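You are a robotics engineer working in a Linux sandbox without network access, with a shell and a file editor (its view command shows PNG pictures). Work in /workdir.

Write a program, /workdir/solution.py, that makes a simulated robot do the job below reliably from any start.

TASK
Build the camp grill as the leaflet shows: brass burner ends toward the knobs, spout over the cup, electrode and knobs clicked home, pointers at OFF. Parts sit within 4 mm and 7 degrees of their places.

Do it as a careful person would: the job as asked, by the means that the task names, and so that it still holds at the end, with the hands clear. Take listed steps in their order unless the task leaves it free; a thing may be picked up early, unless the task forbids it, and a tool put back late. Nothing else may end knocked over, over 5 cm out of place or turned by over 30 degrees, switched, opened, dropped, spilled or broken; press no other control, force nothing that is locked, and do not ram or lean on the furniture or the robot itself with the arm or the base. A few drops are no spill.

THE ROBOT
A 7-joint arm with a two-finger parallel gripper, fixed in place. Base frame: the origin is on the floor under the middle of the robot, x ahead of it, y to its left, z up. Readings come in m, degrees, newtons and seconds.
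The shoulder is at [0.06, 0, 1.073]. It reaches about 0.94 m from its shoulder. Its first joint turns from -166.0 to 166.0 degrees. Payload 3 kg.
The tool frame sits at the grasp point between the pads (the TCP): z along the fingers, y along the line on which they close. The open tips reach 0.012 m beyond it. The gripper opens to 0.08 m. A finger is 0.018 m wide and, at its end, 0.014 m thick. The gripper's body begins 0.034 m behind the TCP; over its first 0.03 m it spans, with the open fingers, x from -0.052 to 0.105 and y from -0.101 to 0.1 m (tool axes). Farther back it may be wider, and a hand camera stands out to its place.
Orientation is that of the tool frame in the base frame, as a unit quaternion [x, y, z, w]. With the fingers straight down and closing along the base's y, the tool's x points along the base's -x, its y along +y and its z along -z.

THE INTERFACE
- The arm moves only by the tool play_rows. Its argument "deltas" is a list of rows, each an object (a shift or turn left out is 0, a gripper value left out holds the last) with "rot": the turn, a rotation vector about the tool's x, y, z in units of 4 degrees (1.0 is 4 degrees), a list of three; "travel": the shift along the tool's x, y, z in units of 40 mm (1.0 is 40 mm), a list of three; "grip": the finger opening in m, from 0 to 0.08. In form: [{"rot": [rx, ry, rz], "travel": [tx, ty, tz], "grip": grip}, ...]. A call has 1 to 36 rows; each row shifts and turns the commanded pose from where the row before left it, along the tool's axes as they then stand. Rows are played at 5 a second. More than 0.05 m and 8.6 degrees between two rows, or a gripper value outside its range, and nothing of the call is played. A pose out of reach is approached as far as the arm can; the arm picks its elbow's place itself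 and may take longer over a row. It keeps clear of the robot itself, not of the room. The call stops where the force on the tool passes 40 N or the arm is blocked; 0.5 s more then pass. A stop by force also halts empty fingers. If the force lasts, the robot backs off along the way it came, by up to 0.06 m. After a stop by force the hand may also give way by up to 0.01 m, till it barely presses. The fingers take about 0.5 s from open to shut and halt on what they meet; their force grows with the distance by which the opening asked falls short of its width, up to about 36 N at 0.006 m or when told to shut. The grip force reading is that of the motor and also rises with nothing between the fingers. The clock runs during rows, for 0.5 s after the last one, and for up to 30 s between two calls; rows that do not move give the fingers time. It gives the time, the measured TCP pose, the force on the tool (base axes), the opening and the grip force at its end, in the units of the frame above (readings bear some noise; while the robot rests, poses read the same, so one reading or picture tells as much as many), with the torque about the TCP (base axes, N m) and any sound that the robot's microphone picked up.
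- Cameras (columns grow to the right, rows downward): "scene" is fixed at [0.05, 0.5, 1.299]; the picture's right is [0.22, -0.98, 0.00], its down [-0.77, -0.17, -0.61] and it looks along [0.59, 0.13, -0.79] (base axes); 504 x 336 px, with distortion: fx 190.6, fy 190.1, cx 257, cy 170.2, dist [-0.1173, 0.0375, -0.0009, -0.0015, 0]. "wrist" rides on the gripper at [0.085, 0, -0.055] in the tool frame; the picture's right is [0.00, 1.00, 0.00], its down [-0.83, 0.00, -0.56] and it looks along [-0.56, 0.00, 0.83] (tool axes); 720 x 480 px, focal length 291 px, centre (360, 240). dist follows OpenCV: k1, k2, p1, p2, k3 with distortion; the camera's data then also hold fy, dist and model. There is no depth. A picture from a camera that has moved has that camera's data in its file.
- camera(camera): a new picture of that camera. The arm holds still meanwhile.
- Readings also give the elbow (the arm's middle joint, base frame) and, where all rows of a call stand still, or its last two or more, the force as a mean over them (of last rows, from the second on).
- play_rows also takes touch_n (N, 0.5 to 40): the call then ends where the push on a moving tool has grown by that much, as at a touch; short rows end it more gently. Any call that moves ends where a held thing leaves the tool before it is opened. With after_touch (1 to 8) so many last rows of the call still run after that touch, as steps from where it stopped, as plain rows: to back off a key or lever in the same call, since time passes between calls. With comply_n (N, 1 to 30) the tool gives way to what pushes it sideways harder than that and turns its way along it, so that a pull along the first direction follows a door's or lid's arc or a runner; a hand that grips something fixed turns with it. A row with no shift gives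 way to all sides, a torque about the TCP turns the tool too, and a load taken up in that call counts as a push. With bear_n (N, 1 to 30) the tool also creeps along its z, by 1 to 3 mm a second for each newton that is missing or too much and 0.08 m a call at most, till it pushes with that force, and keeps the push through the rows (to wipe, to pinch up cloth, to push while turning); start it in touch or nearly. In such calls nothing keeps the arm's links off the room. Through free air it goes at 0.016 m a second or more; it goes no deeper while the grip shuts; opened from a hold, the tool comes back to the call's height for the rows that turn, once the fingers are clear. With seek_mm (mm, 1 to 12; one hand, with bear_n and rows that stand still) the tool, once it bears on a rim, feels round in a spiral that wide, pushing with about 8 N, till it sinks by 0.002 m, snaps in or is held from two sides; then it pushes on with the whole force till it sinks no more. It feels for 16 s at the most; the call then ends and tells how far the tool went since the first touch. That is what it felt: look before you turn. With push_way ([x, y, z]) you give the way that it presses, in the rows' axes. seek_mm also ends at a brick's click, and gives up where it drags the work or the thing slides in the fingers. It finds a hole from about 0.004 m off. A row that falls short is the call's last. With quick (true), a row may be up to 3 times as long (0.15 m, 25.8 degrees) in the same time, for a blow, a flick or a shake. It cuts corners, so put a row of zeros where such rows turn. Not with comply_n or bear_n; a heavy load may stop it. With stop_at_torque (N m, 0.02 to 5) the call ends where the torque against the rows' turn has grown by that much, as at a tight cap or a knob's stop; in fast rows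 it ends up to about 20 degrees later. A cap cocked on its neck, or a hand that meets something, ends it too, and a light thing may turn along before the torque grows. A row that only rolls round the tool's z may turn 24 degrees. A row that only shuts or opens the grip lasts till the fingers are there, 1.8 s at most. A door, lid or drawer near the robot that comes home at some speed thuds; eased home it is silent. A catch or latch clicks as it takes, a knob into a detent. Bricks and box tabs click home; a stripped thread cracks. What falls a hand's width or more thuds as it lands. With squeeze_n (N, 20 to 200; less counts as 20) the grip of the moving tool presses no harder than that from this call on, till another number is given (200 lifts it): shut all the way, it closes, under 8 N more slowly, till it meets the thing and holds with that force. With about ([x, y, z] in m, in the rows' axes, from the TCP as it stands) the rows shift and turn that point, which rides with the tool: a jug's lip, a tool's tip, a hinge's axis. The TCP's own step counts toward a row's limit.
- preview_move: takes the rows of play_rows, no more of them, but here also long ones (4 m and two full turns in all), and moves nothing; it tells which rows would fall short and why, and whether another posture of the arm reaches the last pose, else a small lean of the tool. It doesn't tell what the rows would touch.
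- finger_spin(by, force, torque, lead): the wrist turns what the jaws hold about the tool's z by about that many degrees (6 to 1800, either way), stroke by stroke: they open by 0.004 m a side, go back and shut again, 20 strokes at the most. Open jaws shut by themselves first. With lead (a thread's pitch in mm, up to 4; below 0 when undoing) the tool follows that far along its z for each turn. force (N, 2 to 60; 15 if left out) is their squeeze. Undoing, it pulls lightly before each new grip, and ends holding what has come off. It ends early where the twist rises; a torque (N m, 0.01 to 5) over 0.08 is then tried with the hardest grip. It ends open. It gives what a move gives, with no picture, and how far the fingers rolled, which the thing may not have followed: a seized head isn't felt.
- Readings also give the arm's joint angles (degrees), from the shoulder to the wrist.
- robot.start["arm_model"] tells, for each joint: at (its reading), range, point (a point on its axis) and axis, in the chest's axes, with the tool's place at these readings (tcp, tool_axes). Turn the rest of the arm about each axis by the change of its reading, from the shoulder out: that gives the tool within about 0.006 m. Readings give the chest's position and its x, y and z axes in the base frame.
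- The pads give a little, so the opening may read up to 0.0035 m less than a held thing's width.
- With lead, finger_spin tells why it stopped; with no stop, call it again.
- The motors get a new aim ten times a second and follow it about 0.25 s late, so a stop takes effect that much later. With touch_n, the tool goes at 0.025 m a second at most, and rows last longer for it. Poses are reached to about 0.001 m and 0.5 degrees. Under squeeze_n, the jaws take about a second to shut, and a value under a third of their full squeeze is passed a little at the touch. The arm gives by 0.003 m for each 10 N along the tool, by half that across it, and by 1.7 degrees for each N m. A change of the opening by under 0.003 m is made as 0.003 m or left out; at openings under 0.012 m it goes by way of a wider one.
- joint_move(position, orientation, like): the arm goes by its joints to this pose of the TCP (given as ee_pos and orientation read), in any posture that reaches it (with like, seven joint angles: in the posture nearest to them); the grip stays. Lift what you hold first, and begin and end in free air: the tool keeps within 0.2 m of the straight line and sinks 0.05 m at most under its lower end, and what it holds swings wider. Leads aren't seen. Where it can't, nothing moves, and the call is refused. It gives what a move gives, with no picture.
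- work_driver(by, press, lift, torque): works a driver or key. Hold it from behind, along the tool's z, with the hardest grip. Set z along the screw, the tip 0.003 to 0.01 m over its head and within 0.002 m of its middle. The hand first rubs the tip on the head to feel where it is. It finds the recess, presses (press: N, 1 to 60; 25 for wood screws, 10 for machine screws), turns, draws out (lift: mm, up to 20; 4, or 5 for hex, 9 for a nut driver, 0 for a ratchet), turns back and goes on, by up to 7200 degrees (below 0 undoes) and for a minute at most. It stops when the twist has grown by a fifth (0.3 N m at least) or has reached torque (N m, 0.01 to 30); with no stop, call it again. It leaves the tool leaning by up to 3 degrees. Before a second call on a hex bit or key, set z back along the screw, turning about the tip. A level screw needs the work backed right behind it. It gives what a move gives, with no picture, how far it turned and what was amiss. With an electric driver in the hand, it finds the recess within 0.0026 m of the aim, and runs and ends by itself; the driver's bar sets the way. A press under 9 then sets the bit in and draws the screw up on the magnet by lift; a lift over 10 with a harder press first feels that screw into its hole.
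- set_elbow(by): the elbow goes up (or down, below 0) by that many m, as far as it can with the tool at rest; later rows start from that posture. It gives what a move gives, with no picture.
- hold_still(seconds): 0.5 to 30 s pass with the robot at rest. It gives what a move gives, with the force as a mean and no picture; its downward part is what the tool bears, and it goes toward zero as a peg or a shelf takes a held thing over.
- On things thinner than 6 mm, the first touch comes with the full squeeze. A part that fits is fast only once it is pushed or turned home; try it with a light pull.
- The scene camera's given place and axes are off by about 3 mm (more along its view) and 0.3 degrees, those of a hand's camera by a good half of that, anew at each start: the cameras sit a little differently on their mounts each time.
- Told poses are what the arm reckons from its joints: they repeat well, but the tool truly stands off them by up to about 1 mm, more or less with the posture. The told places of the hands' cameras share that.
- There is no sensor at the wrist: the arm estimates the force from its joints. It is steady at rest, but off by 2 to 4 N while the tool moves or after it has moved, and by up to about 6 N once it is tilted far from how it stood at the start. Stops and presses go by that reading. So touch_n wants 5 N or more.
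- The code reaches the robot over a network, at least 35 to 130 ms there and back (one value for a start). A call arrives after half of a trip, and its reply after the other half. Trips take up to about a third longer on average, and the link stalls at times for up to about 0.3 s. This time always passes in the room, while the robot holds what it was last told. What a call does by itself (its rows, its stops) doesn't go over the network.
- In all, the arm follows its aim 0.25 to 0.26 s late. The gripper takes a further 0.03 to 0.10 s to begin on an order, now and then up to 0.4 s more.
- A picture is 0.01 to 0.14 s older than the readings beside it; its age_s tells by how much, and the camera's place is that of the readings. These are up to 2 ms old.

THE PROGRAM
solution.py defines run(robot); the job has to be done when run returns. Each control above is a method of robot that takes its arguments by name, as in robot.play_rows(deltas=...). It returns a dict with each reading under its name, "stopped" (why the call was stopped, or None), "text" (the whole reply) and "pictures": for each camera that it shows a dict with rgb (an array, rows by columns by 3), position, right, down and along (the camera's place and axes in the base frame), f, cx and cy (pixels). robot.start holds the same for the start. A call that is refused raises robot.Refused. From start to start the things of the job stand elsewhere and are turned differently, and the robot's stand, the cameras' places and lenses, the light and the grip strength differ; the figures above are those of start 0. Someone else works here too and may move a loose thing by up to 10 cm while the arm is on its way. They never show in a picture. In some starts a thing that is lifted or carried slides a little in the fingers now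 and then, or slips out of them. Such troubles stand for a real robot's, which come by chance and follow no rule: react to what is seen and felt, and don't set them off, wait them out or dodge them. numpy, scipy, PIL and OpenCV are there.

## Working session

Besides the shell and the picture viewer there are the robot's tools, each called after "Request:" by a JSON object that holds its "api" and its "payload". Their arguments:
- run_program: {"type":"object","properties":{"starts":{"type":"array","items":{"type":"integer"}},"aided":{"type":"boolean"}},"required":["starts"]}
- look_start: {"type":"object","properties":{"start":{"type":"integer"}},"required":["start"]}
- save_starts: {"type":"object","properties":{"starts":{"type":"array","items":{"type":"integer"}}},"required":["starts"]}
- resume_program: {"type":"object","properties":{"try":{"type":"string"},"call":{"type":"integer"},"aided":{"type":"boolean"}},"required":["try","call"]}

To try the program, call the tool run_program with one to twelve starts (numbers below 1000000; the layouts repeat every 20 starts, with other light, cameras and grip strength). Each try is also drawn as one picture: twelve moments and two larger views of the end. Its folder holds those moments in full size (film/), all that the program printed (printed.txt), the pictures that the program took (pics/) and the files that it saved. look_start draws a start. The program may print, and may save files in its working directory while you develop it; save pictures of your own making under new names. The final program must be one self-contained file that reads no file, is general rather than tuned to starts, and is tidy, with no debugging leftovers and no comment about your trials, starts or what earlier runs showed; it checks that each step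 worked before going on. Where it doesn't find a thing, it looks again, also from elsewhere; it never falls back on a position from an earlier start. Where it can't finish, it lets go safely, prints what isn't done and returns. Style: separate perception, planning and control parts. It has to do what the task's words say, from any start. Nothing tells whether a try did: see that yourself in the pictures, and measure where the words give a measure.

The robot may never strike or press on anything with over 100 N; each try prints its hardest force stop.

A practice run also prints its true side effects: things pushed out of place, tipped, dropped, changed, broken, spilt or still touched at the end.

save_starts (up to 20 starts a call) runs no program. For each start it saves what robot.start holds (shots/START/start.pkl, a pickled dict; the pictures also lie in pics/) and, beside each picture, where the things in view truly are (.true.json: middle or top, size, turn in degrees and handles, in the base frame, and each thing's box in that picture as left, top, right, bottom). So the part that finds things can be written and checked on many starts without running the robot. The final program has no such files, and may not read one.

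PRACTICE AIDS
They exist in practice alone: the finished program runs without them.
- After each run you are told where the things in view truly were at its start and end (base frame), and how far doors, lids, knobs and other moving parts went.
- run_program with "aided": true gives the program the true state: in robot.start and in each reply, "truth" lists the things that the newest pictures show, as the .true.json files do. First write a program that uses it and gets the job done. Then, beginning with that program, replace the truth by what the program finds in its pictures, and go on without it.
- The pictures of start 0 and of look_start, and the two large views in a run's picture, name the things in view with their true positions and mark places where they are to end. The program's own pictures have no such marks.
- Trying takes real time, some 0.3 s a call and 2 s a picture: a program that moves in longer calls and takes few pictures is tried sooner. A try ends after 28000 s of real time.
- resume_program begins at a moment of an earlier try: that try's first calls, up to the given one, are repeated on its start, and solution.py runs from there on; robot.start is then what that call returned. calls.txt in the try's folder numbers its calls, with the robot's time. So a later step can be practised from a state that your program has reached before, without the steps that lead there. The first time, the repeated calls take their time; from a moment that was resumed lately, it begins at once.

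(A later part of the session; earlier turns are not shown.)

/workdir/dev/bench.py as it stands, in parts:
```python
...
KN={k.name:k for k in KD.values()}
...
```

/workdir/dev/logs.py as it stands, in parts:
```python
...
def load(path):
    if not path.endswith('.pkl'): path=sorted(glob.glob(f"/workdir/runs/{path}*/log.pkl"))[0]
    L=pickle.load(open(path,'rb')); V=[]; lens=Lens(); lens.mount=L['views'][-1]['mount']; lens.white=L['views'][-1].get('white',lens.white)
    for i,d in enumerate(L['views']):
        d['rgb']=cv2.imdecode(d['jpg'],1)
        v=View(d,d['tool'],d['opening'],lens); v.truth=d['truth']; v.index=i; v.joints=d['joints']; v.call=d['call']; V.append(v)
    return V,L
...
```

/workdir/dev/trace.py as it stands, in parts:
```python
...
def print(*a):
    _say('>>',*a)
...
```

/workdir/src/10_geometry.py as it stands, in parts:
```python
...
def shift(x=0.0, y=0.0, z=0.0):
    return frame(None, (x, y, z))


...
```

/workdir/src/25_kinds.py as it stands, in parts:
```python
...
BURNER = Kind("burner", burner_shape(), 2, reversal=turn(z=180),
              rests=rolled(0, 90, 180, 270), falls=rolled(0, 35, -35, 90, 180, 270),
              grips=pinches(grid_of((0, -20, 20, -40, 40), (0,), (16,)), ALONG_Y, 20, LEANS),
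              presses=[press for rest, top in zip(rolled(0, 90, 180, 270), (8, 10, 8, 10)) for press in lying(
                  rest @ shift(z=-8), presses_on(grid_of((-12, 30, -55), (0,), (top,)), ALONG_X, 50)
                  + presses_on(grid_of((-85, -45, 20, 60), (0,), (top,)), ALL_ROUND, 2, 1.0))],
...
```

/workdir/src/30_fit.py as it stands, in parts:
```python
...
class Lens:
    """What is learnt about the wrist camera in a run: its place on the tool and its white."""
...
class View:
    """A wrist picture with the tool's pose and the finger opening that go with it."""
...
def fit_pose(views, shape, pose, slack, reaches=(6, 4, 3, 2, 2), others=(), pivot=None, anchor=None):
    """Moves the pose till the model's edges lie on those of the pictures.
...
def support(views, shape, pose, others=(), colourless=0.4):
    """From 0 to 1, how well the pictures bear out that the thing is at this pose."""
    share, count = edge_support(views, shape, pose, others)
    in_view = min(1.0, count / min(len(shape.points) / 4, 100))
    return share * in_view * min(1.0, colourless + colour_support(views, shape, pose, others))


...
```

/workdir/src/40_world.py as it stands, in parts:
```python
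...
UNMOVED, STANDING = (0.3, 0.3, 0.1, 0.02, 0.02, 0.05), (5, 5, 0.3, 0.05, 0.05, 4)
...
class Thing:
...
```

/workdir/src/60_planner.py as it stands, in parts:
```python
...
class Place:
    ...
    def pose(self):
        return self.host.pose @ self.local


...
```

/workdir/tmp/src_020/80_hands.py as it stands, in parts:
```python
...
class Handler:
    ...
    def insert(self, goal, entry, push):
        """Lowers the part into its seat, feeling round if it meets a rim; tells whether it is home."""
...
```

Request:
{"api": "run_program", "payload": {"starts": [1,3,8,12,16,17], "aided": true}}

```text
start 1: the program ran to its end; ended at 783 s after 423 calls; force stops 0; side effects: none; picture: runs/046_start1/film.png
truly, at the start (base frame, m): camp grill firebox middle [0.445, 0.368, 0.781], turned -47.0 degrees; burner tube middle [0.585, 0.062, 0.752], turned -45.0 degrees; flame shield middle [0.665, 0.141, 0.753], turned -45.0 degrees; burner tube middle [0.622, 0.098, 0.752], turned -45.0 degrees; flame shield middle [0.714, 0.191, 0.753], turned -45.0 degrees; long wind guard middle [0.323, 0.712, 0.778], turned -45.0 degrees; short wind guard middle [0.765, 0.27, 0.778], turned -45.0 degrees; short wind guard middle [0.767, 0.216, 0.778], turned -45.0 degrees; small grease cup middle [0.189, 0.455, 0.762], turned -45.0 degrees; small cooking plate middle [0.231, 0.619, 0.759], turned -45.0 degrees; camp grill knob middle [0.057, 0.587, 0.758], turned -45.0 degrees; camp grill knob middle [0.105, 0.56, 0.758], turned -39.0 degrees; white spark electrode middle [0.147, 0.521, 0.75], turned -145.0 degrees; burner tray middle [0.679, 0.156, 0.751], turned -45.0 degrees
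truly, at the end (base frame, m): camp grill firebox middle [0.445, 0.368, 0.781], turned -47.0 degrees; flame shield middle [0.458, 0.418, 0.805], turned -53.0 degrees; burner tube middle [0.407, 0.369, 0.777], turned -46.0 degrees; flame shield middle [0.714, 0.191, 0.753], turned -45.0 degrees; long wind guard middle [0.323, 0.712, 0.778], turned -45.0 degrees; short wind guard middle [0.765, 0.27, 0.778], turned -45.0 degrees; short wind guard middle [0.767, 0.216, 0.778], turned -45.0 degrees; small grease cup middle [0.189, 0.455, 0.762], turned -45.0 degrees; small cooking plate middle [0.231, 0.619, 0.759], turned -45.0 degrees; camp grill knob middle [0.057, 0.587, 0.758], turned -45.0 degrees; camp grill knob middle [0.105, 0.56, 0.758], turned -39.0 degrees; white spark electrode middle [0.147, 0.521, 0.75], turned -145.0 degrees; camp grill leaflet middle [0.76, 0.533, 0.873], turned -37.0 degrees; burner tray middle [0.679, 0.156, 0.751], turned -45.0 degrees; camp grill plate tray middle [0.223, 0.612, 0.751], turned -45.0 degrees
DROP flame shield | flame shield met something on its way up | flame shield met something on its way up | flame shield met something on its way up | flame shield met something on its way up | flame shield met something on its way up | WRITTEN OFF flame shield | grill is built

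start 3: the program ran to its end; ended at 1223 s after 677 calls; force stops 0; side effects: cg shield1 is still touched; picture: runs/046_start3/film.png
truly, at the start (base frame, m): camp grill firebox middle [0.456, 0.449, 0.781], turned 139.0 degrees; burner tube middle [0.586, 0.133, 0.752], turned -45.0 degrees; flame shield middle [0.665, 0.212, 0.753], turned -45.0 degrees; burner tube middle [0.622, 0.169, 0.752], turned -45.0 degrees; flame shield middle [0.714, 0.261, 0.753], turned -45.0 degrees; long wind guard middle [0.323, 0.783, 0.778], turned -45.0 degrees; short wind guard middle [0.765, 0.341, 0.778], turned -45.0 degrees; short wind guard middle [0.767, 0.286, 0.778], turned -45.0 degrees; small grease cup middle [0.189, 0.525, 0.762], turned -45.0 degrees; small cooking plate middle [0.231, 0.69, 0.759], turned -45.0 degrees; camp grill knob middle [0.057, 0.658, 0.758], turned -45.0 degrees; camp grill knob middle [0.102, 0.612, 0.758], turned -45.0 degrees; white spark electrode middle [0.141, 0.573, 0.768], turned -45.0 degrees; camp grill plate tray middle [0.223, 0.682, 0.751], turned -45.0 degrees
truly, at the end (base frame, m): camp grill firebox middle [0.456, 0.449, 0.781], turned 138.0 degrees; burner tube middle [0.494, 0.452, 0.777], turned 138.0 degrees; flame shield middle [0.585, 0.169, 0.758], turned -25.0 degrees; burner tube middle [0.434, 0.385, 0.777], turned 138.0 degrees; flame shield middle [0.623, 0.16, 0.808], turned -45.0 degrees; long wind guard middle [0.323, 0.783, 0.778], turned -45.0 degrees; short wind guard middle [0.765, 0.341, 0.778], turned -45.0 degrees; short wind guard middle [0.767, 0.286, 0.778], turned -45.0 degrees; small grease cup middle [0.189, 0.525, 0.762], turned -45.0 degrees; small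 cooking plate middle [0.231, 0.69, 0.759], turned -45.0 degrees; camp grill knob middle [0.057, 0.658, 0.758], turned -45.0 degrees; camp grill knob middle [0.102, 0.612, 0.758], turned -45.0 degrees; burner tray middle [0.679, 0.226, 0.751], turned -45.0 degrees
DROP flame shield | burner did not go in | burner did not go in | burner did not go in | burner tray amiss | arm found no way | arm found no way | arm found no way | arm found no way | arm found no way | arm found no way | arm found no way | arm found no way | arm found no way | arm found no way | arm found no way | arm found no way | arm found no way | arm found no way | arm found no way | arm found no way | arm found no way | arm found no way | arm found no way | arm found no way | not done: flame shield

start 8: the program ran to its end; ended at 399 s after 217 calls; force stops 0; side effects: none; picture: runs/046_start8/film.png
truly, at the start (base frame, m): camp grill firebox middle [0.401, 0.265, 0.781], turned -140.0 degrees; burner tube middle [0.55, -0.044, 0.752], turned -45.0 degrees; flame shield middle [0.629, 0.035, 0.753], turned -45.0 degrees; burner tube middle [0.586, -0.008, 0.752], turned -45.0 degrees; flame shield middle [0.679, 0.085, 0.753], turned -45.0 degrees; long wind guard middle [0.288, 0.606, 0.778], turned -45.0 degrees; short wind guard middle [0.73, 0.164, 0.778], turned -45.0 degrees; short wind guard middle [0.732, 0.109, 0.778], turned -45.0 degrees; small grease cup middle [0.154, 0.349, 0.762], turned -45.0 degrees; small cooking plate middle [0.195, 0.513, 0.759], turned -45.0 degrees; camp grill knob middle [0.021, 0.481, 0.758], turned -45.0 degrees; camp grill knob middle [0.082, 0.438, 0.758], turned 137.0 degrees; white spark electrode middle [0.105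, 0.397, 0.768], turned -45.0 degrees; burner tray middle [0.643, 0.049, 0.751], turned -45.0 degrees
truly, at the end (base frame, m): camp grill firebox middle [0.401, 0.265, 0.781], turned -140.0 degrees; burner tube middle [0.403, 0.303, 0.777], turned -140.0 degrees; flame shield middle [0.654, 0.061, 0.753], turned -45.0 degrees; burner tube middle [0.462, 0.235, 0.777], turned -140.0 degrees; flame shield middle [0.679, 0.085, 0.753], turned -45.0 degrees; long wind guard middle [0.288, 0.606, 0.778], turned -45.0 degrees; short wind guard middle [0.73, 0.164, 0.778], turned -45.0 degrees; short wind guard middle [0.732, 0.109, 0.778], turned -45.0 degrees; small grease cup middle [0.154, 0.349, 0.762], turned -45.0 degrees; small cooking plate middle [0.195, 0.513, 0.759], turned -45.0 degrees; camp grill knob middle [0.021, 0.481, 0.758], turned -45.0 degrees; camp grill knob middle [0.082, 0.438, 0.758], turned 137.0 degrees; white spark electrode middle [0.105, 0.397, 0.768], turned -45.0 degrees; camp grill leaflet middle [0.619, 0.518, 0.873], turned -54.0 degrees; camp grill plate tray middle [0.187, 0.506, 0.751], turned -45.0 degrees; burner tray middle [0.643, 0.049, 0.751], turned -45.0 degrees
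DROP flame shield | flame shield NOGRIP | WRITTEN OFF flame shield | grill is built

start 12: the program ran to its end; ended at 1099 s after 522 calls; force stops 0; side effects: none; picture: runs/046_start12/film.png
truly, at the start (base frame, m): camp grill firebox middle [0.314, 0.373, 0.781], turned -45.0 degrees; burner tube middle [0.444, 0.062, 0.752], turned -45.0 degrees; flame shield middle [0.523, 0.141, 0.753], turned -45.0 degrees; burner tube middle [0.48, 0.098, 0.752], turned -45.0 degrees; flame shield middle [0.573, 0.191, 0.753], turned -45.0 degrees; long wind guard middle [0.182, 0.712, 0.778], turned -45.0 degrees; short wind guard middle [0.624, 0.27, 0.778], turned -45.0 degrees; short wind guard middle [0.626, 0.216, 0.778], turned -45.0 degrees; small grease cup middle [0.047, 0.455, 0.762], turned -45.0 degrees; small cooking plate middle [0.089, 0.619, 0.759], turned -45.0 degrees; camp grill knob middle [-0.085, 0.587, 0.758], turned -45.0 degrees; camp grill knob middle [-0.021, 0.544, 0.758], turned 128.0 degrees; white spark electrode middle [-0.001, 0.503, 0.768], turned -45.0 degrees; camp grill leaflet middle [0.487, 0.644, 0.873], turned -41.0 degrees; camp grill plate tray middle [0.081, 0.612, 0.751], turned -45.0 degrees
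truly, at the end (base frame, m): camp grill firebox middle [0.314, 0.373, 0.781], turned -45.0 degrees; burner tube middle [0.275, 0.373, 0.777], turned -46.0 degrees; flame shield middle [0.529, 0.282, 0.769], turned -117.0 degrees; burner tube middle [0.34, 0.436, 0.777], turned -45.0 degrees; flame shield middle [0.573, 0.191, 0.753], turned -45.0 degrees; long wind guard middle [0.182, 0.712, 0.778], turned -45.0 degrees; short wind guard middle [0.631, 0.263, 0.778], turned -45.0 degrees; short wind guard middle [0.626, 0.216, 0.778], turned -45.0 degrees; small grease cup middle [0.047, 0.455, 0.762], turned -45.0 degrees; small cooking plate middle [0.089, 0.619, 0.759], turned -45.0 degrees; camp grill knob middle [-0.085, 0.587, 0.758], turned -45.0 degrees; camp grill knob middle [-0.021, 0.544, 0.758], turned 128.0 degrees; white spark electrode middle [-0.001, 0.503, 0.768], turned -45.0 degrees; camp grill leaflet middle [0.487, 0.644, 0.873], turned -41.0 degrees; burner tray middle [0.537, 0.156, 0.751], turned -45.0 degrees; camp grill plate tray middle [0.081, 0.612, 0.751], turned -45.0 degrees
DROP flame shield | flame shield met something on its way up | arm found no way | arm found no way | arm found no way | a part slipped from fingers | flame shield NOGRIP | WRITTEN OFF flame shield | grill is built

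start 16: the program ran to its end; ended at 588 s after 332 calls; force stops 0; side effects: none; picture: runs/046_start16/film.png
truly, at the start (base frame, m): camp grill firebox middle [0.34, 0.337, 0.781], turned -46.0 degrees; burner tube middle [0.479, 0.027, 0.752], turned -45.0 degrees; flame shield middle [0.559, 0.106, 0.753], turned -45.0 degrees; burner tube middle [0.515, 0.063, 0.752], turned -45.0 degrees; flame shield middle [0.608, 0.155, 0.753], turned -45.0 degrees; long wind guard middle [0.217, 0.677, 0.778], turned -45.0 degrees; short wind guard middle [0.659, 0.235, 0.778], turned -45.0 degrees; short wind guard middle [0.661, 0.18, 0.778], turned -45.0 degrees; small grease cup middle [0.083, 0.419, 0.762], turned -45.0 degrees; small cooking plate middle [0.125, 0.584, 0.759], turned -45.0 degrees; camp grill knob middle [-0.049, 0.552, 0.758], turned -45.0 degrees; camp grill knob middle [-0.004, 0.506, 0.758], turned -45.0 degrees; white spark electrode middle [0.052, 0.488, 0.75], turned -5.0 degrees; burner tray middle [0.573, 0.12, 0.751], turned -45.0 degrees; camp grill leaflet middle [0.631, 0.511, 0.873], turned -47.0 degrees
truly, at the end (base frame, m): camp grill firebox middle [0.34, 0.337, 0.781], turned -46.0 degrees; burner tube middle [0.367, 0.4, 0.777], turned -45.0 degrees; flame shield middle [0.366, 0.401, 0.801], turned -46.0 degrees; flame shield middle [0.302, 0.337, 0.801], turned -46.0 degrees; long wind guard middle [0.217, 0.677, 0.778], turned -45.0 degrees; short wind guard middle [0.659, 0.235, 0.778], turned -45.0 degrees; short wind guard middle [0.661, 0.18, 0.778], turned -45.0 degrees; small grease cup middle [0.083, 0.419, 0.762], turned -45.0 degrees; small cooking plate middle [0.125, 0.584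, 0.759], turned -45.0 degrees; camp grill knob middle [-0.049, 0.552, 0.758], turned -45.0 degrees; camp grill knob middle [-0.004, 0.506, 0.758], turned -45.0 degrees; white spark electrode middle [0.052, 0.488, 0.75], turned -5.0 degrees; camp grill leaflet middle [0.631, 0.511, 0.873], turned -47.0 degrees; burner tray middle [0.573, 0.12, 0.751], turned -45.0 degrees; camp grill plate tray middle [0.117, 0.576, 0.751], turned -45.0 degrees
DROP flame shield | DROP flame shield | grill is built

start 17: the program ran to its end; ended at 1324 s after 599 calls; force stops 0; side effects: none; picture: runs/046_start17/film.png
truly, at the start (base frame, m): camp grill firebox middle [0.338, 0.35, 0.781], turned -45.0 degrees; burner tube middle [0.479, 0.027, 0.752], turned -45.0 degrees; flame shield middle [0.559, 0.106, 0.753], turned -45.0 degrees; burner tube middle [0.515, 0.063, 0.752], turned -45.0 degrees; flame shield middle [0.608, 0.155, 0.753], turned -45.0 degrees; long wind guard middle [0.217, 0.677, 0.778], turned -45.0 degrees; short wind guard middle [0.659, 0.235, 0.778], turned -45.0 degrees; short wind guard middle [0.661, 0.18, 0.778], turned -45.0 degrees; small grease cup middle [0.083, 0.419, 0.762], turned -45.0 degrees; small cooking plate middle [0.125, 0.584, 0.759], turned -45.0 degrees; camp grill knob middle [-0.053, 0.566, 0.758], turned 100.0 degrees; camp grill knob middle [0.013, 0.508, 0.758], turned -24.0 degrees; white spark electrode middle [0.035, 0.467, 0.768], turned -45.0 degrees; camp grill leaflet middle [0.578, 0.552, 0.873], turned -43.0 degrees; camp grill plate tray middle [0.117, 0.576, 0.751], turned -45.0 degrees; burner tray middle [0.573, 0.12, 0.751], turned -45.0 degrees
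truly, at the end (base frame, m): camp grill firebox middle [0.338, 0.35, 0.781], turned -45.0 degrees; burner tube middle [0.363, 0.414, 0.777], turned -45.0 degrees; flame shield middle [0.578, 0.133, 0.753], turned 97.0 degrees; burner tube middle [0.3, 0.35, 0.777], turned -45.0 degrees; flame shield middle [0.299, 0.351, 0.801], turned -45.0 degrees; long wind guard middle [0.217, 0.677, 0.778], turned -45.0 degrees; short wind guard middle [0.655, 0.241, 0.778], turned -45.0 degrees; short wind guard middle [0.657, 0.186, 0.778], turned -45.0 degrees; small grease cup middle [0.083, 0.419, 0.762], turned -45.0 degrees; small cooking plate middle [0.125, 0.584, 0.759], turned -45.0 degrees; camp grill knob middle [-0.053, 0.566, 0.758], turned 100.0 degrees; camp grill knob middle [0.013, 0.508, 0.758], turned -24.0 degrees; white spark electrode middle [0.035, 0.467, 0.768], turned -45.0 degrees; camp grill leaflet middle [0.578, 0.552, 0.873], turned -43.0 degrees; camp grill plate tray middle [0.117, 0.576, 0.751], turned -45.0 degrees; burner tray middle [0.568, 0.126, 0.751], turned -45.0 degrees
DROP flame shield | flame shield down | a part slipped from fingers | flame shield met something on its way up | flame shield met something on its way up | DROP flame shield | flame shield down | arm found no way | a part slipped from fingers | WRITTEN OFF flame shield | grill is built
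```

```bash
cd /workdir; for s in 1 3; do echo "== $s"; sed -n '/DROP/,$p' runs/046_start$s/trace.txt | grep -E "plan |>> |stray|closed|hold|lower|moved" | sed 's/array//g; s/flame shield/sh/g' | cut -c1-190 | uniq -f1 | head -34; done
```

```text
== 1
[137|v24] >> let go on purpose: sh
[157|v27] stray sh [('0.85', ([458.3, 418.1, 805.3]), '127 174'), ('-0.11', ([336.9, 510.1, 807.5]), '-132 30')] TRUE [([0.459, 0.418, 0.805], -53.0, 174), ([0.714, 0.191, 0.753], -45.0, 0)]
[170|v30] stray sh [('0.82', ([458.4, 418. , 805.1]), '127 174')] TRUE [([0.459, 0.418, 0.805], -53.0, 174), ([0.714, 0.191, 0.753], -45.0, 0)]
[178|v32] plan sh ('6.2 o54.6 w40.6', ([-93.3,   0.3,   1.8]), 'h-53', 'p30', None, ('burner tray', None, 0))
[182|v33] plan sh ('6.2 o54.6 w40.6', ([-93.3,   0.3,   1.7]), 'h-53', 'p30', None, ('burner tray', None, 0))
[193|v34] closed o40.2 F [-0.8  0.5 -1.1]
[194|v34] >> the sh met something on its way up
[223|v39] plan sh ('6.2 o54.7 w40.7', ([-93.3,   0.4,   1.6]), 'h-53', 'p30', None, ('burner tray', None, 0))
[238|v41] closed o40.2 F [ 1.  -0.6 -1.8]
[239|v41] >> the sh met something on its way up
[268|v46] plan sh ('6.2 o54.7 w40.7', ([-93.3,   0.4,   1.3]), 'h-52', 'p30', None, ('burner tray', None, 0))
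[272|v47] plan sh ('6.2 o54.6 w40.6', ([-93.3,   0.4,   1.3]), 'h-53', 'p30', None, ('burner tray', None, 0))
[283|v48] closed o40.2 F [ 1.5  0.4 -0.6]
[284|v48] >> the sh met something on its way up
[313|v53] plan sh ('6.4 o54.1 w40.1', ([-92.3,   0. ,   3.4]), 'h-53', 'p30', None, ('burner tray', None, 0))
[321|v55] plan sh ('6.4 o54.1 w40.1', ([-92.3,   0. ,   3.5]), 'h-53', 'p30', None, ('burner tray', None, 0))
[328|v55] closed o39.9 F [ 1.4 -1.4 -1.3]
[329|v55] >> the sh met something on its way up
[358|v60] plan sh ('6.4 o54.1 w40.1', ([-92.3,   0. ,   3.7]), 'h-53', 'p30', None, ('burner tray', None, 0))
[373|v62] closed o39.9 F [0.9 1.4 0. ]
[374|v62] >> the sh met something on its way up
[395|v65] >> WRITTEN OFF sh
[423|v71] >> the grill is built
== 3
[145|v24] >> let go on purpose: sh
[161|v27] stray sh [('0.77', ([656.6, 267. , 758.1]), '125 156'), ('0.24', ([472.8, 432.6, 786.5]), '-43 117'), ('0.01', ([712.6, 265.6, 751.1]), '-47 9')] TRUE [([0.656, 0.267, 0.758], -55.
[174|v30] stray sh [('0.72', ([656.5, 266.8, 758.8]), '125 156')] TRUE [([0.656, 0.267, 0.758], -55.0, 156), ([0.715, 0.261, 0.753], -45.0, 0)]
[182|v32] plan burner ('2.6 o25.0 w20.0', ([-40.,   0.,  16.]), 'h-42', 'p0', None, ('firebox', 0, 0))
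[198|v34] closed o19.6 F [0.6 1.9 1. ]
[201|v35] hold 0.78 [ 0.  -0.1 -0.3  0.   0.1 -0.1] o19.6 F [-0.1  0.  -0.9]
[205|v36] hold 0.76 [ 0.1  0.  -0.1  0.   0.  -0.1] o19.6 F [-0.9 -2.   0. ]
[209|v37] hold 0.79 [-0. -0. -0.  0. -0.  0.] o19.6 F [1.6 0.5 2.4]
[211|v37] lower False short 13.9 clicks 0
[216|v38] hold 0.59 [ 0.8 -0.  -0.5 -0.  -7.6  0.1] o19.6 F [ 2.  -0.2 -0.4]
[222|v39] hold 0.78 [ 0.1 -0.  -0.1 -0.   0.  -0. ] o19.6 F [-0.9 -0.8  2.8]
[226|v39] lower False short 13.4 clicks 0
[231|v40] hold 0.62 [ 1.   0.  -0.5 -0.1 -8.6  0.1] o19.6 F [-0.4 -0.1  0.8]
[237|v41] hold 0.81 [ 0.1 -0.  -0.1 -0.   0.   0. ] o19.6 F [-0.7  0.4  4.1]
[241|v41] lower False short 14.3 clicks 0
[246|v42] hold 0.64 [ 1.2 -0.   0.2  0.1 -8.8 -0.3] o19.6 F [ 0.8  0.  -3.6]
[252|v43] hold 0.81 [ 0.   0.  -0.  -0.1 -0.1  0.1] o19.6 F [-1.1  0.7  2.4]
[255|v43] lower False short 14.7 clicks 0
[260|v44] hold 0.65 [ 0.7  0.   0.1 -0.3 -8.4  0.4] o19.6 F [ 1.   0.8 -0.2]
[266|v45] hold 0.79 [ 0.  -0.  -0.   0.1 -0.1 -0.1] o19.6 F [ 0.4 -0.4  3.7]
[269|v45] lower False short 18.4 clicks 0
[270|v45] >> the burner did not go in
[291|v48] plan burner ('3.7 o25.0 w20.0', ([ 0.,  0., 16.]), 'h139', 'p2', None, ('firebox', 0, 0))
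[299|v50] plan burner ('3.7 o25.0 w20.0', ([20.,  0., 16.]), 'h139', 'p2', None, ('firebox', 0, 0))
[303|v51] plan burner ('3.7 o25.0 w20.0', ([ 0.,  0., 16.]), 'h139', 'p2', None, ('firebox', 0, 0))
[312|v51] closed o19.2 F [0.6 0.5 0.5]
[315|v52] hold 0.66 [-0.1  0.1  0.1  0.1 -0.1  0. ] o19.6 F [ 0.9 -0.4 -1.4]
[319|v53] hold 0.68 [-0.  -0.   0.   0.1 -0.  -0. ] o19.6 F [-1.1  0.9 -0.8]
[323|v54] hold 0.59 [-0.  -0.1 -0.   0.1  0.9 -0.1] o19.2 F [-0.8  0.   1.7]
[327|v54] lower False short 9.0 clicks 0
[332|v55] hold 0.39 [ 0.  -0.4  0.   0.1 10.6  0.1] o19.6 F [-0.1 -0.9 -0.4]
[338|v56] hold 0.68 [-1.2  0.2  0.7 -0.   0.8  0. ] o19.6 F [-0.4  0.8  2.6]
[342|v56] lower False short 9.2 clicks 0
[348|v57] hold 0.29 [0. 0. 0. 0. 0. 0.] o19.6 F [ 0.  -1.9 -0.7]
```

```bash
cd /workdir && for s in 8 12 17; do echo "== $s"; sed -n '/DROP/,$p' runs/046_start$s/trace.txt | grep -E "plan |>> |stray|closed|moved" | sed 's/array//g; s/flame shield/sh/g' | sed 's/stray.*TRUE/TRUE/' | cut -c1-130 | awk '{k=$2 $3; if(k!=p) print; p=k}' | head -36; done
```

```text
== 8
[135|v24] >> let go on purpose: sh
[151|v27] TRUE [([0.654, 0.061, 0.753], -45.0, 156), ([0.679, 0.085, 0.753], -45.0, 0)]
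[173|v32] plan sh None
[173|v32] >> the sh can't be gripped where it lies
[189|v35] >> WRITTEN OFF sh
[217|v41] >> the grill is built
== 12
[138|v24] >> let go on purpose: sh
[159|v27] TRUE [([0.34, 0.367, 0.802], -54.0, 153), ([0.573, 0.191, 0.753], -45.0, 0)]
[180|v32] plan sh ('8.5 o54.8 w40.8', ([96.4,  2.7, -1.8]), 'h-54', 'p45', None, ('burner tray', None, 0))
[195|v34] closed o40.3 F [-1.3  0.1  0. ]
[196|v34] >> the sh met something on its way up
[225|v39] TRUE [([0.276, 0.373, 0.777], -45.0, 0), ([0.34, 0.436, 0.777], -45.0, 0)]
[238|v42] TRUE [([0.327, 0.331, 0.812], -31.0, 157), ([0.573, 0.191, 0.753], -45.0, 0)]
[274|v51] TRUE [([0.276, 0.373, 0.777], -45.0, 0), ([0.34, 0.436, 0.777], -45.0, 0)]
[295|v56] plan sh ('6.4 o54.6 w40.6', ([-92.5,   0.7,   2.7]), 'h-31', 'p30', None, ('burner tray', None, 0))
[310|v58] closed o40.8 F [-1.4  0.3 -0.2]
[318|v59] >> the arm found no way
[352|v64] plan sh ('6.6 o54.6 w40.6', ([-89.8,  -0.5,   5.7]), 'h-31', 'p30', None, ('burner tray', None, 0))
[367|v66] closed o40.8 F [-1.8  0.  -0.6]
[375|v67] >> the arm found no way
[409|v72] plan sh ('6.9 o54.6 w40.6', ([-105.4,   -0.5,    5.9]), 'h-31', 'p30', None, ('burner tray', None, 0))
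[428|v75] closed o40.8 F [-1.6  0.4 -0.5]
[436|v76] >> the arm found no way
[438|v76] >> a part slipped from the fingers
[456|v79] TRUE [([0.529, 0.282, 0.769], -117.0, 157), ([0.573, 0.191, 0.753], -45.0, 0)]
[477|v84] plan sh None
[477|v84] >> the sh can't be gripped where it lies
[493|v87] >> WRITTEN OFF sh
[522|v93] >> the grill is built
== 17
[135|v24] >> let go on purpose: sh
[151|v27] TRUE [([0.576, 0.149, 0.758], -47.0, 156), ([0.608, 0.156, 0.753], -45.0, 0)]
[174|v32] plan sh ('7.7 o54.0 w40.0', ([-112.4,    0. ,   14.1]), 'h-45', 'p0', None, ('burner tray', None, 0))
[189|v34] closed o39.5 F [ 1.4 -0.7  1. ]
[208|v38] >> sh set down on the way
[208|v38] plan sh ('0.6 o54.0 w40.0', ([ 0.,  0., 14.]), 'h-46', 'p0', None, ('firebox', 0, 0))
[223|v40] closed o39.5 F [-0.7  1.2  0.9]
[243|v44] >> sh in place
[251|v46] plan sh ('20.1 o19.1 w5.1', ([23.5, 22.3, -2.4]), 'h135', 'p30', None, ('burner tray', None, 156))
[266|v48] closed o4.6 F [ 0.9 -1.5 -1.2]
[267|v48] >> a part slipped from the fingers
[283|v51] TRUE [([0.56, 0.131, 0.758], -42.0, 156), ([0.299, 0.351, 0.801], -45.0, 0)]
[305|v56] plan sh ('9.7 o54.6 w40.6', ([104.7,   2.9,  -1.6]), 'h-42', 'p45', None, ('burner tray', None, 0))
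[321|v58] closed o39.8 F [-1.9  0.   2.6]
[322|v58] >> the sh met something on its way up
[351|v63] plan sh ('8.6 o18.6 w4.6', ([94.9, 22. , -2.4]), 'h-42', 'p60', None, ('burner tray', None, 0))
[366|v65] closed o4.1 F [-3.1  0.2  1.8]
[367|v65] >> the sh met something on its way up
[399|v70] plan sh ('8.7 o54.0 w40.0', ([ 95.8,  -0.2, -10. ]), 'h-42', 'p45', None, ('burner tray', None, 0))
[419|v73] closed o39.6 F [ 0.1 -0.1 -0.6]
[432|v74] >> let go on purpose: sh
[450|v77] TRUE [([0.584, 0.188, 0.758], -51.0, 156), ([0.299, 0.351, 0.801], -45.0, 0)]
[470|v82] plan sh ('20.2 o55.0 w41.0', ([26. ,  2. , -5.4]), 'h129', 'p19', None, ('burner tray', None, 156))
[485|v84] closed o40.2 F [-0.5  0.5 -1.1]
[505|v88] >> sh set down on the way
[513|v90] plan sh ('8.9 o54.6 w40.6', ([99.9,  2.7, -1.3]), 'h-75', 'p30', None, ('burner tray', None, 0))
[528|v92] closed o39.8 F [-0.8  1.3  2. ]
[536|v93] >> the arm found no way
[538|v93] >> a part slipped from the fingers
[558|v96] TRUE [([0.578, 0.133, 0.753], 97.0, 0), ([0.299, 0.351, 0.801], -45.0, 0)]
[571|v99] >> WRITTEN OFF sh
[599|v105] >> the grill is built
```

```bash
cd /workdir && python3 - <<'E'
import pickle,numpy as np
from scipy.spatial.transform import Rotation as R
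def show(run,a,b):
    C=pickle.load(open(f'/workdir/runs/{run}/log.pkl','rb'))['calls']; print(run)
    for i in range(a-1,b):
        n,kw,r=C[i]
        if n=='camera': continue
        if n=='preview_move': print(i+1,n,len(kw['deltas']),str(r.get('would fall short'))[:170]); continue
        m=R.from_quat(r['orientation']).as_matrix()
        print(i+1,n[:4],len(kw.get('deltas',[])),kw.get('touch_n',''),str(r.get('stopped'))[:75],r['ee_pos'],'z',m[:,2].round(2),r['contact_force'],r['gripper_width'],np.round(r['joint angles']).astype(int).tolist())
show('046_start1',193,194); show('046_start17',321,322); show('046_start17',366,367); show('046_start17',419,432);show('046_start17',528,538)
E
sed -n '/^\[189/,/^\[208/p' runs/046_start17/trace.txt | grep hold;  sed -n '/^\[419/,/^\[432/p;/^\[528/,/^\[538/p' runs/046_start17/trace.txt | grep hold
```

```text
046_start1
193 hold 0  None [0.5151, 0.3427, 0.812] z [-0.3   0.4  -0.86] [-0.8, 0.5, -1.1] 0.0402 [39, 31, -8, 117, 50, 48, 45]
194 play 20 14 stopped in row 2: the force on the tool changed by as much as was asked; th [0.5151, 0.3433, 0.8245] z [-0.26  0.36 -0.9 ] [0.4, -0.9, -1.5] 0.0402 [41, 29, -10, 118, 46, 45, 49]
046_start17
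321 hold 0  None [0.6399, 0.0619, 0.7637] z [-0.52  0.48 -0.71] [-1.9, 0.0, 2.6] 0.0398 [4, 54, -8, 84, 33, 83, 22]
322 play 25 14 stopped in row 4: the force on the tool changed by as much as was asked; th [0.6107, 0.0876, 0.8126] z [-0.32  0.3  -0.9 ] [0.9, 0.2, -0.3] 0.0395 [15, 34, -12, 109, 30, 60, 26]
046_start17
366 hold 0  None [0.6222, 0.0559, 0.7724] z [-0.65  0.58 -0.5 ] [-3.1, 0.2, 1.8] 0.0041 [0, 61, -9, 74, 37, 101, 22]
367 play 28 14 stopped in row 3: the force on the tool changed by as much as was asked; th [0.5927, 0.0797, 0.7986] z [-0.51  0.47 -0.72] [-0.8, -0.6, 0.3] 0.0016 [-46, 58, 51, 102, -14, 71, 53]
046_start17
419 hold 0  None [0.5406, 0.1468, 0.7647] z [-0.  0. -1.] [0.1, -0.1, -0.6] 0.0396 [36, 30, -16, 134, 24, 20, 42]
420 play 6  None [0.5407, 0.147, 0.7952] z [-0.  0. -1.] [0.2, 0.2, -3.9] 0.0396 [39, 25, -19, 135, 21, 23, 44]
421 hold 0  None [0.5406, 0.1471, 0.795] z [-0.  0. -1.] [0.3, 0.2, -4.0] 0.0396 [39, 25, -19, 135, 21, 23, 44]
423 preview_move 5 None
424 play 2  None [0.5406, 0.1471, 0.795] z [-0.  0. -1.] [0.3, 0.1, -4.1] 0.0396 [39, 25, -19, 135, 21, 23, 44]
425 play 7  None [0.5401, 0.1473, 0.9142] z [-0.  0. -1.] [0.0, 0.6, -2.5] 0.0396 [45, 7, -27, 136, 6, 38, 56]
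426 preview_move 1 None
427 play 11  None [0.5411, 0.1471, 0.9159] z [ 0.67  0.74 -0.09] [-1.5, 2.1, -0.2] 0.0396 [24, 13, -21, 152, 134, 77, -75]
428 play 1  None [0.5412, 0.148, 0.9161] z [ 0.67  0.74 -0.09] [-2.2, 1.8, 1.4] 0.0696 [24, 13, -21, 152, 134, 77, -75]
429 hold 0  None [0.5411, 0.148, 0.916] z [ 0.67  0.74 -0.09] [-2.2, 1.9, 1.3] 0.0696 [24, 13, -21, 152, 134, 77, -75]
430 play 11  None [0.5399, 0.1464, 0.915] z [ 0.  0. -1.] [-0.2, 0.8, 0.7] 0.0696 [40, 7, -23, 137, 5, 37, 56]
431 play 1  None [0.5401, 0.1465, 0.9151] z [ 0.  0. -1.] [0.6, 1.0, 0.7] 0.0776 [40, 7, -23, 137, 4, 37, 57]
432 hold 0  None [0.5401, 0.1465, 0.9151] z [ 0.  0. -1.] [0.5, 1.1, 0.7] 0.0776 [40, 7, -23, 137, 4, 37, 57]
046_start17
528 hold 0  None [0.6011, 0.0234, 0.7619] z [-0.13  0.49 -0.86] [-0.8, 1.3, 2.0] 0.0398 [10, 38, -15, 115, 51, 52, 32]
529 play 21 14 None [0.5457, 0.2295, 0.9736] z [ 0.22 -0.8  -0.55] [1.7, -4.7, -3.1] 0.0395 [99, 39, -65, 116, -19, 68, 118]
530 play 6  None [0.5449, 0.2299, 1.0031] z [ 0.22 -0.81 -0.55] [2.8, -2.7, -4.8] 0.0395 [106, 45, -75, 116, -11, 68, 110]
531 hold 0  None [0.545, 0.23, 1.0031] z [ 0.22 -0.8  -0.55] [2.9, -2.6, -4.9] 0.0395 [106, 45, -75, 116, -12, 68, 110]
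533 preview_move 27 row 12, 13, 14, 15, 16, 17, 18, 19, 20, 21, 22, 23, 24, 25, 26 (row 12: joint 6 at its end (1 is at the shoulder); short by 0.002 m and 6.0 degrees; another posture of th
534 preview_move 27 row 12, 13, 14, 15, 16, 17, 18, 19, 20, 21, 22, 23, 24, 25, 26 (row 12: joint 6 at its end (1 is at the shoulder); short by 0.004 m and 7.0 degrees; another posture of th
535 preview_move 27 row 6, 7, 8, 9, 10, 11, 12, 13, 14, 15, 16, 17, 18, 19, 20, 21, 22, 23, 24, 25, 26 (row 6: the arm would meet the robot's body; short by 0.008 m and 3.0 degrees; another 
536 preview_move 27 row 13, 14, 15, 16, 17, 18, 19, 20, 21, 22, 23, 24, 25, 26, 27 (row 13: joint 6 at its end (1 is at the shoulder); short by 0.003 m and 5.0 degrees; another posture of th
537 preview_move 16 None
538 play 26  stopped in row 7: the held thing left the tool; the commanded pose is now t [0.5674, 0.1458, 0.9756] z [ 0.1  -0.37 -0.93] [1.5, -0.4, -0.2] 0.0 [99, 27, -80, 128, 6, 49, 90]
[192|v35] hold 0.55 [ 0.1  0.1 -0.5 -0.   0.1  0.1] o39.5 F [-1.  -0.4 -3.2]
[196|v36] hold 0.58 [ 0.1  0.1 -0.  -0.1  0.   0.1] o39.5 F [ 0.7 -0.8 -0.3]
[200|v37] hold 0.58 [ 0.  -0.  -0.  -0.1  0.   0. ] o39.5 F [ 0.4 -0.2 -0.7]
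[422|v74] hold 0.19 [-0.  0. -0.  0.  0.  0.] o39.6 F [ 0.3  0.2 -4. ]
[532|v93] hold 0.45 [-1.2  0.3 -0.4  0.2  3.3  0.4] o39.5 F [ 2.9 -2.6 -4.9]
```

```bash
cd /workdir && sed -n '/^\[174/,/^\[182/p' runs/046_start3/trace.txt | grep -E "refit (burner|firebox) " | cut -c1-120; python3 - <<'E'
import pickle
V=pickle.load(open('/workdir/runs/046_start3/log.pkl','rb'))['views']
for i in (19,27,32,37,38,48,70): print(i,[(q['name'][-7:],q['centre'],q['yaw'],q['tilt']) for q in V[i]['truth'] if any(w in q['name'] for w in('burner tube','electrode','firebox'))])
E
sed -n '/^\[348/,$p' runs/046_start3/trace.txt | grep -E "plan |>> |closed|RECOVER|lower" | sed 's/array//g; s/flame shield/sh/g' | cut -c1-140 | awk '{k=$2 $3; if(k!=p) print; p=k}' | head -32 | tail -22; cd dev; OMP_NUM_THREADS=1 python3 mv.py 3 0.7 046_start3:27 046_start3:34 046_start3:37 046_start3:38 046_start3:48 046_start3:54
```

```text
[174|v30] refit firebox 0.80 [-0.4  0.2 -0.1 -0.  -0.   0. ] z740.2
[174|v30] refit burner tray 0.73 [ 0.4  0.1 -0.   0.   0.   0. ] z740.2
[174|v30] refit burner 0.76 [-0.1  0.6  0.  -0.   0.   0.5] z770.0
[174|v30] refit burner 0.65 [14.3 -1.  -0.1 -0.  -0.  -0.2] z769.3
[182|v32] refit firebox 0.73 [ 0.6 -0.3 -0.2  0.  -0.  -0. ] z740.0
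19 [('firebox', [0.456, 0.449, 0.781], 139.0, 0), ('er tube', [0.494, 0.453, 0.844], 138.0, 0), ('er tube', [0.434, 0.385, 0.777], 139.0, 0)]
27 [('firebox', [0.456, 0.449, 0.781], 139.0, 0), ('er tube', [0.493, 0.452, 0.777], 138.0, 0), ('er tube', [0.434, 0.385, 0.777], 139.0, 0)]
32 [('firebox', [0.456, 0.449, 0.781], 139.0, 0), ('er tube', [0.493, 0.452, 0.777], 138.0, 0), ('er tube', [0.434, 0.385, 0.777], 139.0, 0)]
37 [('firebox', [0.456, 0.449, 0.781], 138.0, 0), ('er tube', [0.504, 0.442, 0.799], 139.0, 0), ('er tube', [0.434, 0.385, 0.777], 139.0, 0)]
38 [('firebox', [0.456, 0.449, 0.781], 138.0, 0), ('er tube', [0.504, 0.443, 0.842], 139.0, 8), ('er tube', [0.434, 0.385, 0.777], 139.0, 0)]
48 [('firebox', [0.456, 0.449, 0.781], 138.0, 0), ('er tube', [0.494, 0.452, 0.777], 139.0, 0), ('er tube', [0.434, 0.385, 0.777], 138.0, 0)]
70 [('firebox', [0.456, 0.449, 0.781], 138.0, 0), ('er tube', [0.505, 0.443, 0.799], 139.0, 2), ('er tube', [0.434, 0.385, 0.777], 138.0, 0)]
[552|v89] lower True short 0.8 clicks 0
[557|v90] >> burner in place
[565|v92] plan sh ('7.6 o54.0 w40.0', ([-105.2,    0. ,   16.3]), 'h-45', 'p15', None, ('burner tray', None, 0))
[587|v95] closed o39.2 F [-0.3  0.6  0.7]
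[597|v98] >> the burner tray is not where it should be
[597|v98] RECOVER the burner tray is not where it should be sh [693.   89.4 858.8] None
[601|v98] >> the arm found no way
[601|v98] RECOVER the arm found no way sh [693.   89.4 858.8] None
[605|v98] >> the arm found no way
[605|v98] RECOVER the arm found no way sh [693.   89.4 858.8] None
[609|v98] >> the arm found no way
[609|v98] RECOVER the arm found no way sh [693.   89.4 858.8] None
[613|v98] >> the arm found no way
[613|v98] RECOVER the arm found no way sh [693.   89.4 858.8] None
[617|v98] >> the arm found no way
[617|v98] RECOVER the arm found no way sh [693.   89.4 858.8] None
[621|v98] >> the arm found no way
[621|v98] RECOVER the arm found no way sh [693.   89.4 858.8] None
[625|v98] >> the arm found no way
[625|v98] RECOVER the arm found no way sh [693.   89.4 858.8] None
[629|v98] >> the arm found no way
[629|v98] RECOVER the arm found no way sh [693.   89.4 858.8] None
```

View /workdir/tmp/a.png

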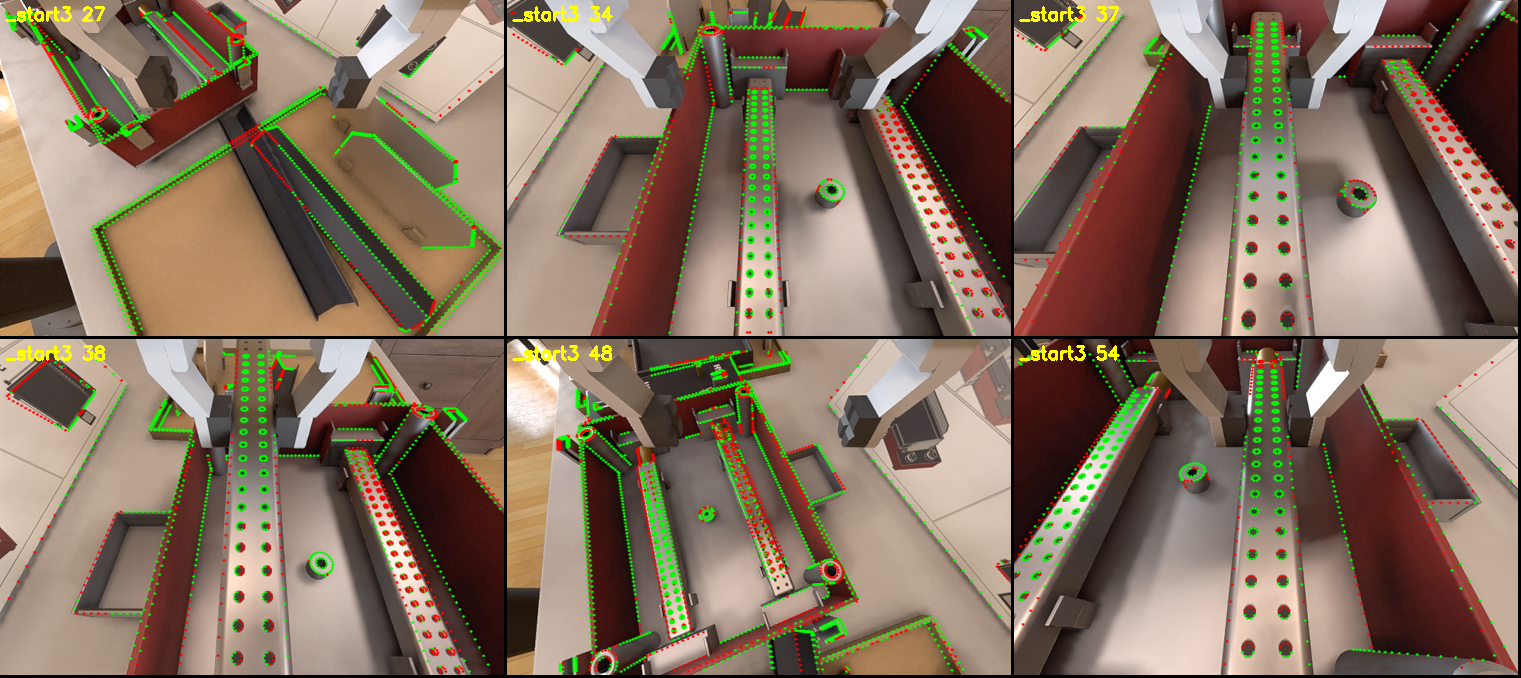

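```bash
cd /workdir/dev && export OMP_NUM_THREADS=1 && cat > ../tmp/al6.py <<'E'
import sys; sys.path.insert(0,'/workdir/dev')
from bench import *
def one(f):
    L=pickle.load(open(f,'rb')); lens=Lens(); lens.mount=L['views'][-1]['mount']; lens.white=L['views'][-1]['white']; out=[]; V=L['views']
    def vw(e):
        e['rgb']=cv2.imdecode(e['jpg'],1); return View(e,e['tool'],e['opening'],lens)
    for i,d in enumerate(V[:-1]):
        if 'load' in d or 'load' not in V[i+1] or V[i+1]['load'][0]!='burner': continue
        T=[Thing(KN[k],p,s) for k,p,s in d['world']]
        t=min((x for x in T if x.kind is BURNER),key=lambda x:np.linalg.norm(x.middle-d['tool'][:3,3]))
        if min(np.linalg.norm(np.array(q['centre'])*1e3-t.middle) for q in d['truth'])>2.5: continue
        O=[(x.kind.shape,x.pose) for x in T if x is not t]; r=[]
        for vs in ([vw(V[i-1])],[vw(V[i-1]),vw(V[i])]):
            q=[support(vs,BURNER.shape,fit_pose(vs,BURNER.shape,t.pose@shift(7.015*k),STANDING,(2.5,2.75,3,2,2),O),O,.75) for k in (0,-2,-1,1,2)]
            r+=[q[0]-x for x in q[1:]]
        out.append(r)
    return out
cv2.setNumThreads(1)
with mp.Pool(2) as P: R=np.array(sum(P.map(one,sorted(glob.glob('/workdir/runs/04[034]*/log.pkl'))),[]))
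np.set_printoptions(precision=3,suppress=True,linewidth=150); print(len(R)); print(np.percentile(R,[0,5,25,50,100],axis=0))
E
time python3 ../tmp/al6.py; python3 - <<'E'
import pickle,numpy as np
C=pickle.load(open('/workdir/runs/046_start3/log.pkl','rb'))['calls']
for i in list(range(586,601)):
    n,kw,r=C[i]
    if n=='preview_move': print(i+1,len(kw['deltas']),str(r.get('would fall short'))[:230])
    elif n!='camera': print(i+1,n[:4],r['ee_pos'],np.round(r['joint angles']).astype(int).tolist())
E
```

```text
70
[[0.074 0.027 0.019 0.046 0.04  0.023 0.015 0.044]
 [0.077 0.029 0.027 0.05  0.053 0.029 0.026 0.046]
 [0.091 0.035 0.036 0.059 0.066 0.032 0.036 0.055]
 [0.098 0.04  0.043 0.064 0.079 0.035 0.048 0.074]
 [0.16  0.062 0.063 0.101 0.121 0.056 0.056 0.099]]
587 hold [0.79, 0.1865, 0.7642] [21, 70, -18, 52, 31, 70, 45]
588 play [0.7904, 0.1869, 0.7942] [21, 67, -18, 54, 31, 72, 45]
589 hold [0.7905, 0.1869, 0.7937] [21, 67, -18, 54, 31, 72, 45]
591 8 None
592 play [0.6935, 0.0893, 0.7983] [20, 47, -20, 90, 34, 64, 29]
593 hold [0.6934, 0.0895, 0.7986] [20, 47, -20, 90, 34, 64, 29]
595 play [0.6929, 0.0896, 0.859] [21, 41, -21, 92, 32, 69, 32]
596 hold [0.693, 0.0894, 0.8588] [21, 41, -21, 92, 32, 69, 32]
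598 9 row 7, 8, 9 (row 7: the arm is stretched; short by 0.015 m and 2.0 degrees; no clear posture reaches the last pose from here; it does with the tool turned by [-4.0, -26.0, -14.0] degrees about the base axes)
599 9 row 4, 5, 6, 7, 8, 9 (row 4: the arm is stretched; short by 0.025 m and 2.0 degrees; no clear posture reaches the last pose from here; it does with the tool turned by [-4.0, -26.0, -14.0] degrees about the base axes)
600 9 row 8, 9 (row 8: the arm is stretched; short by 0.036 m and 1.0 degrees; no clear posture reaches the last pose from here; it does with the tool turned by [-4.0, -26.0, -14.0] degrees about the base axes)
601 9 row 8, 9 (row 8: the arm is stretched; short by 0.036 m and 1.0 degrees; no clear posture reaches the last pose from here; it does with the tool turned by [-4.0, -26.0, -14.0] degrees about the base axes)
real	0m16.418s
user	0m27.786s
sys	0m1.296s
```

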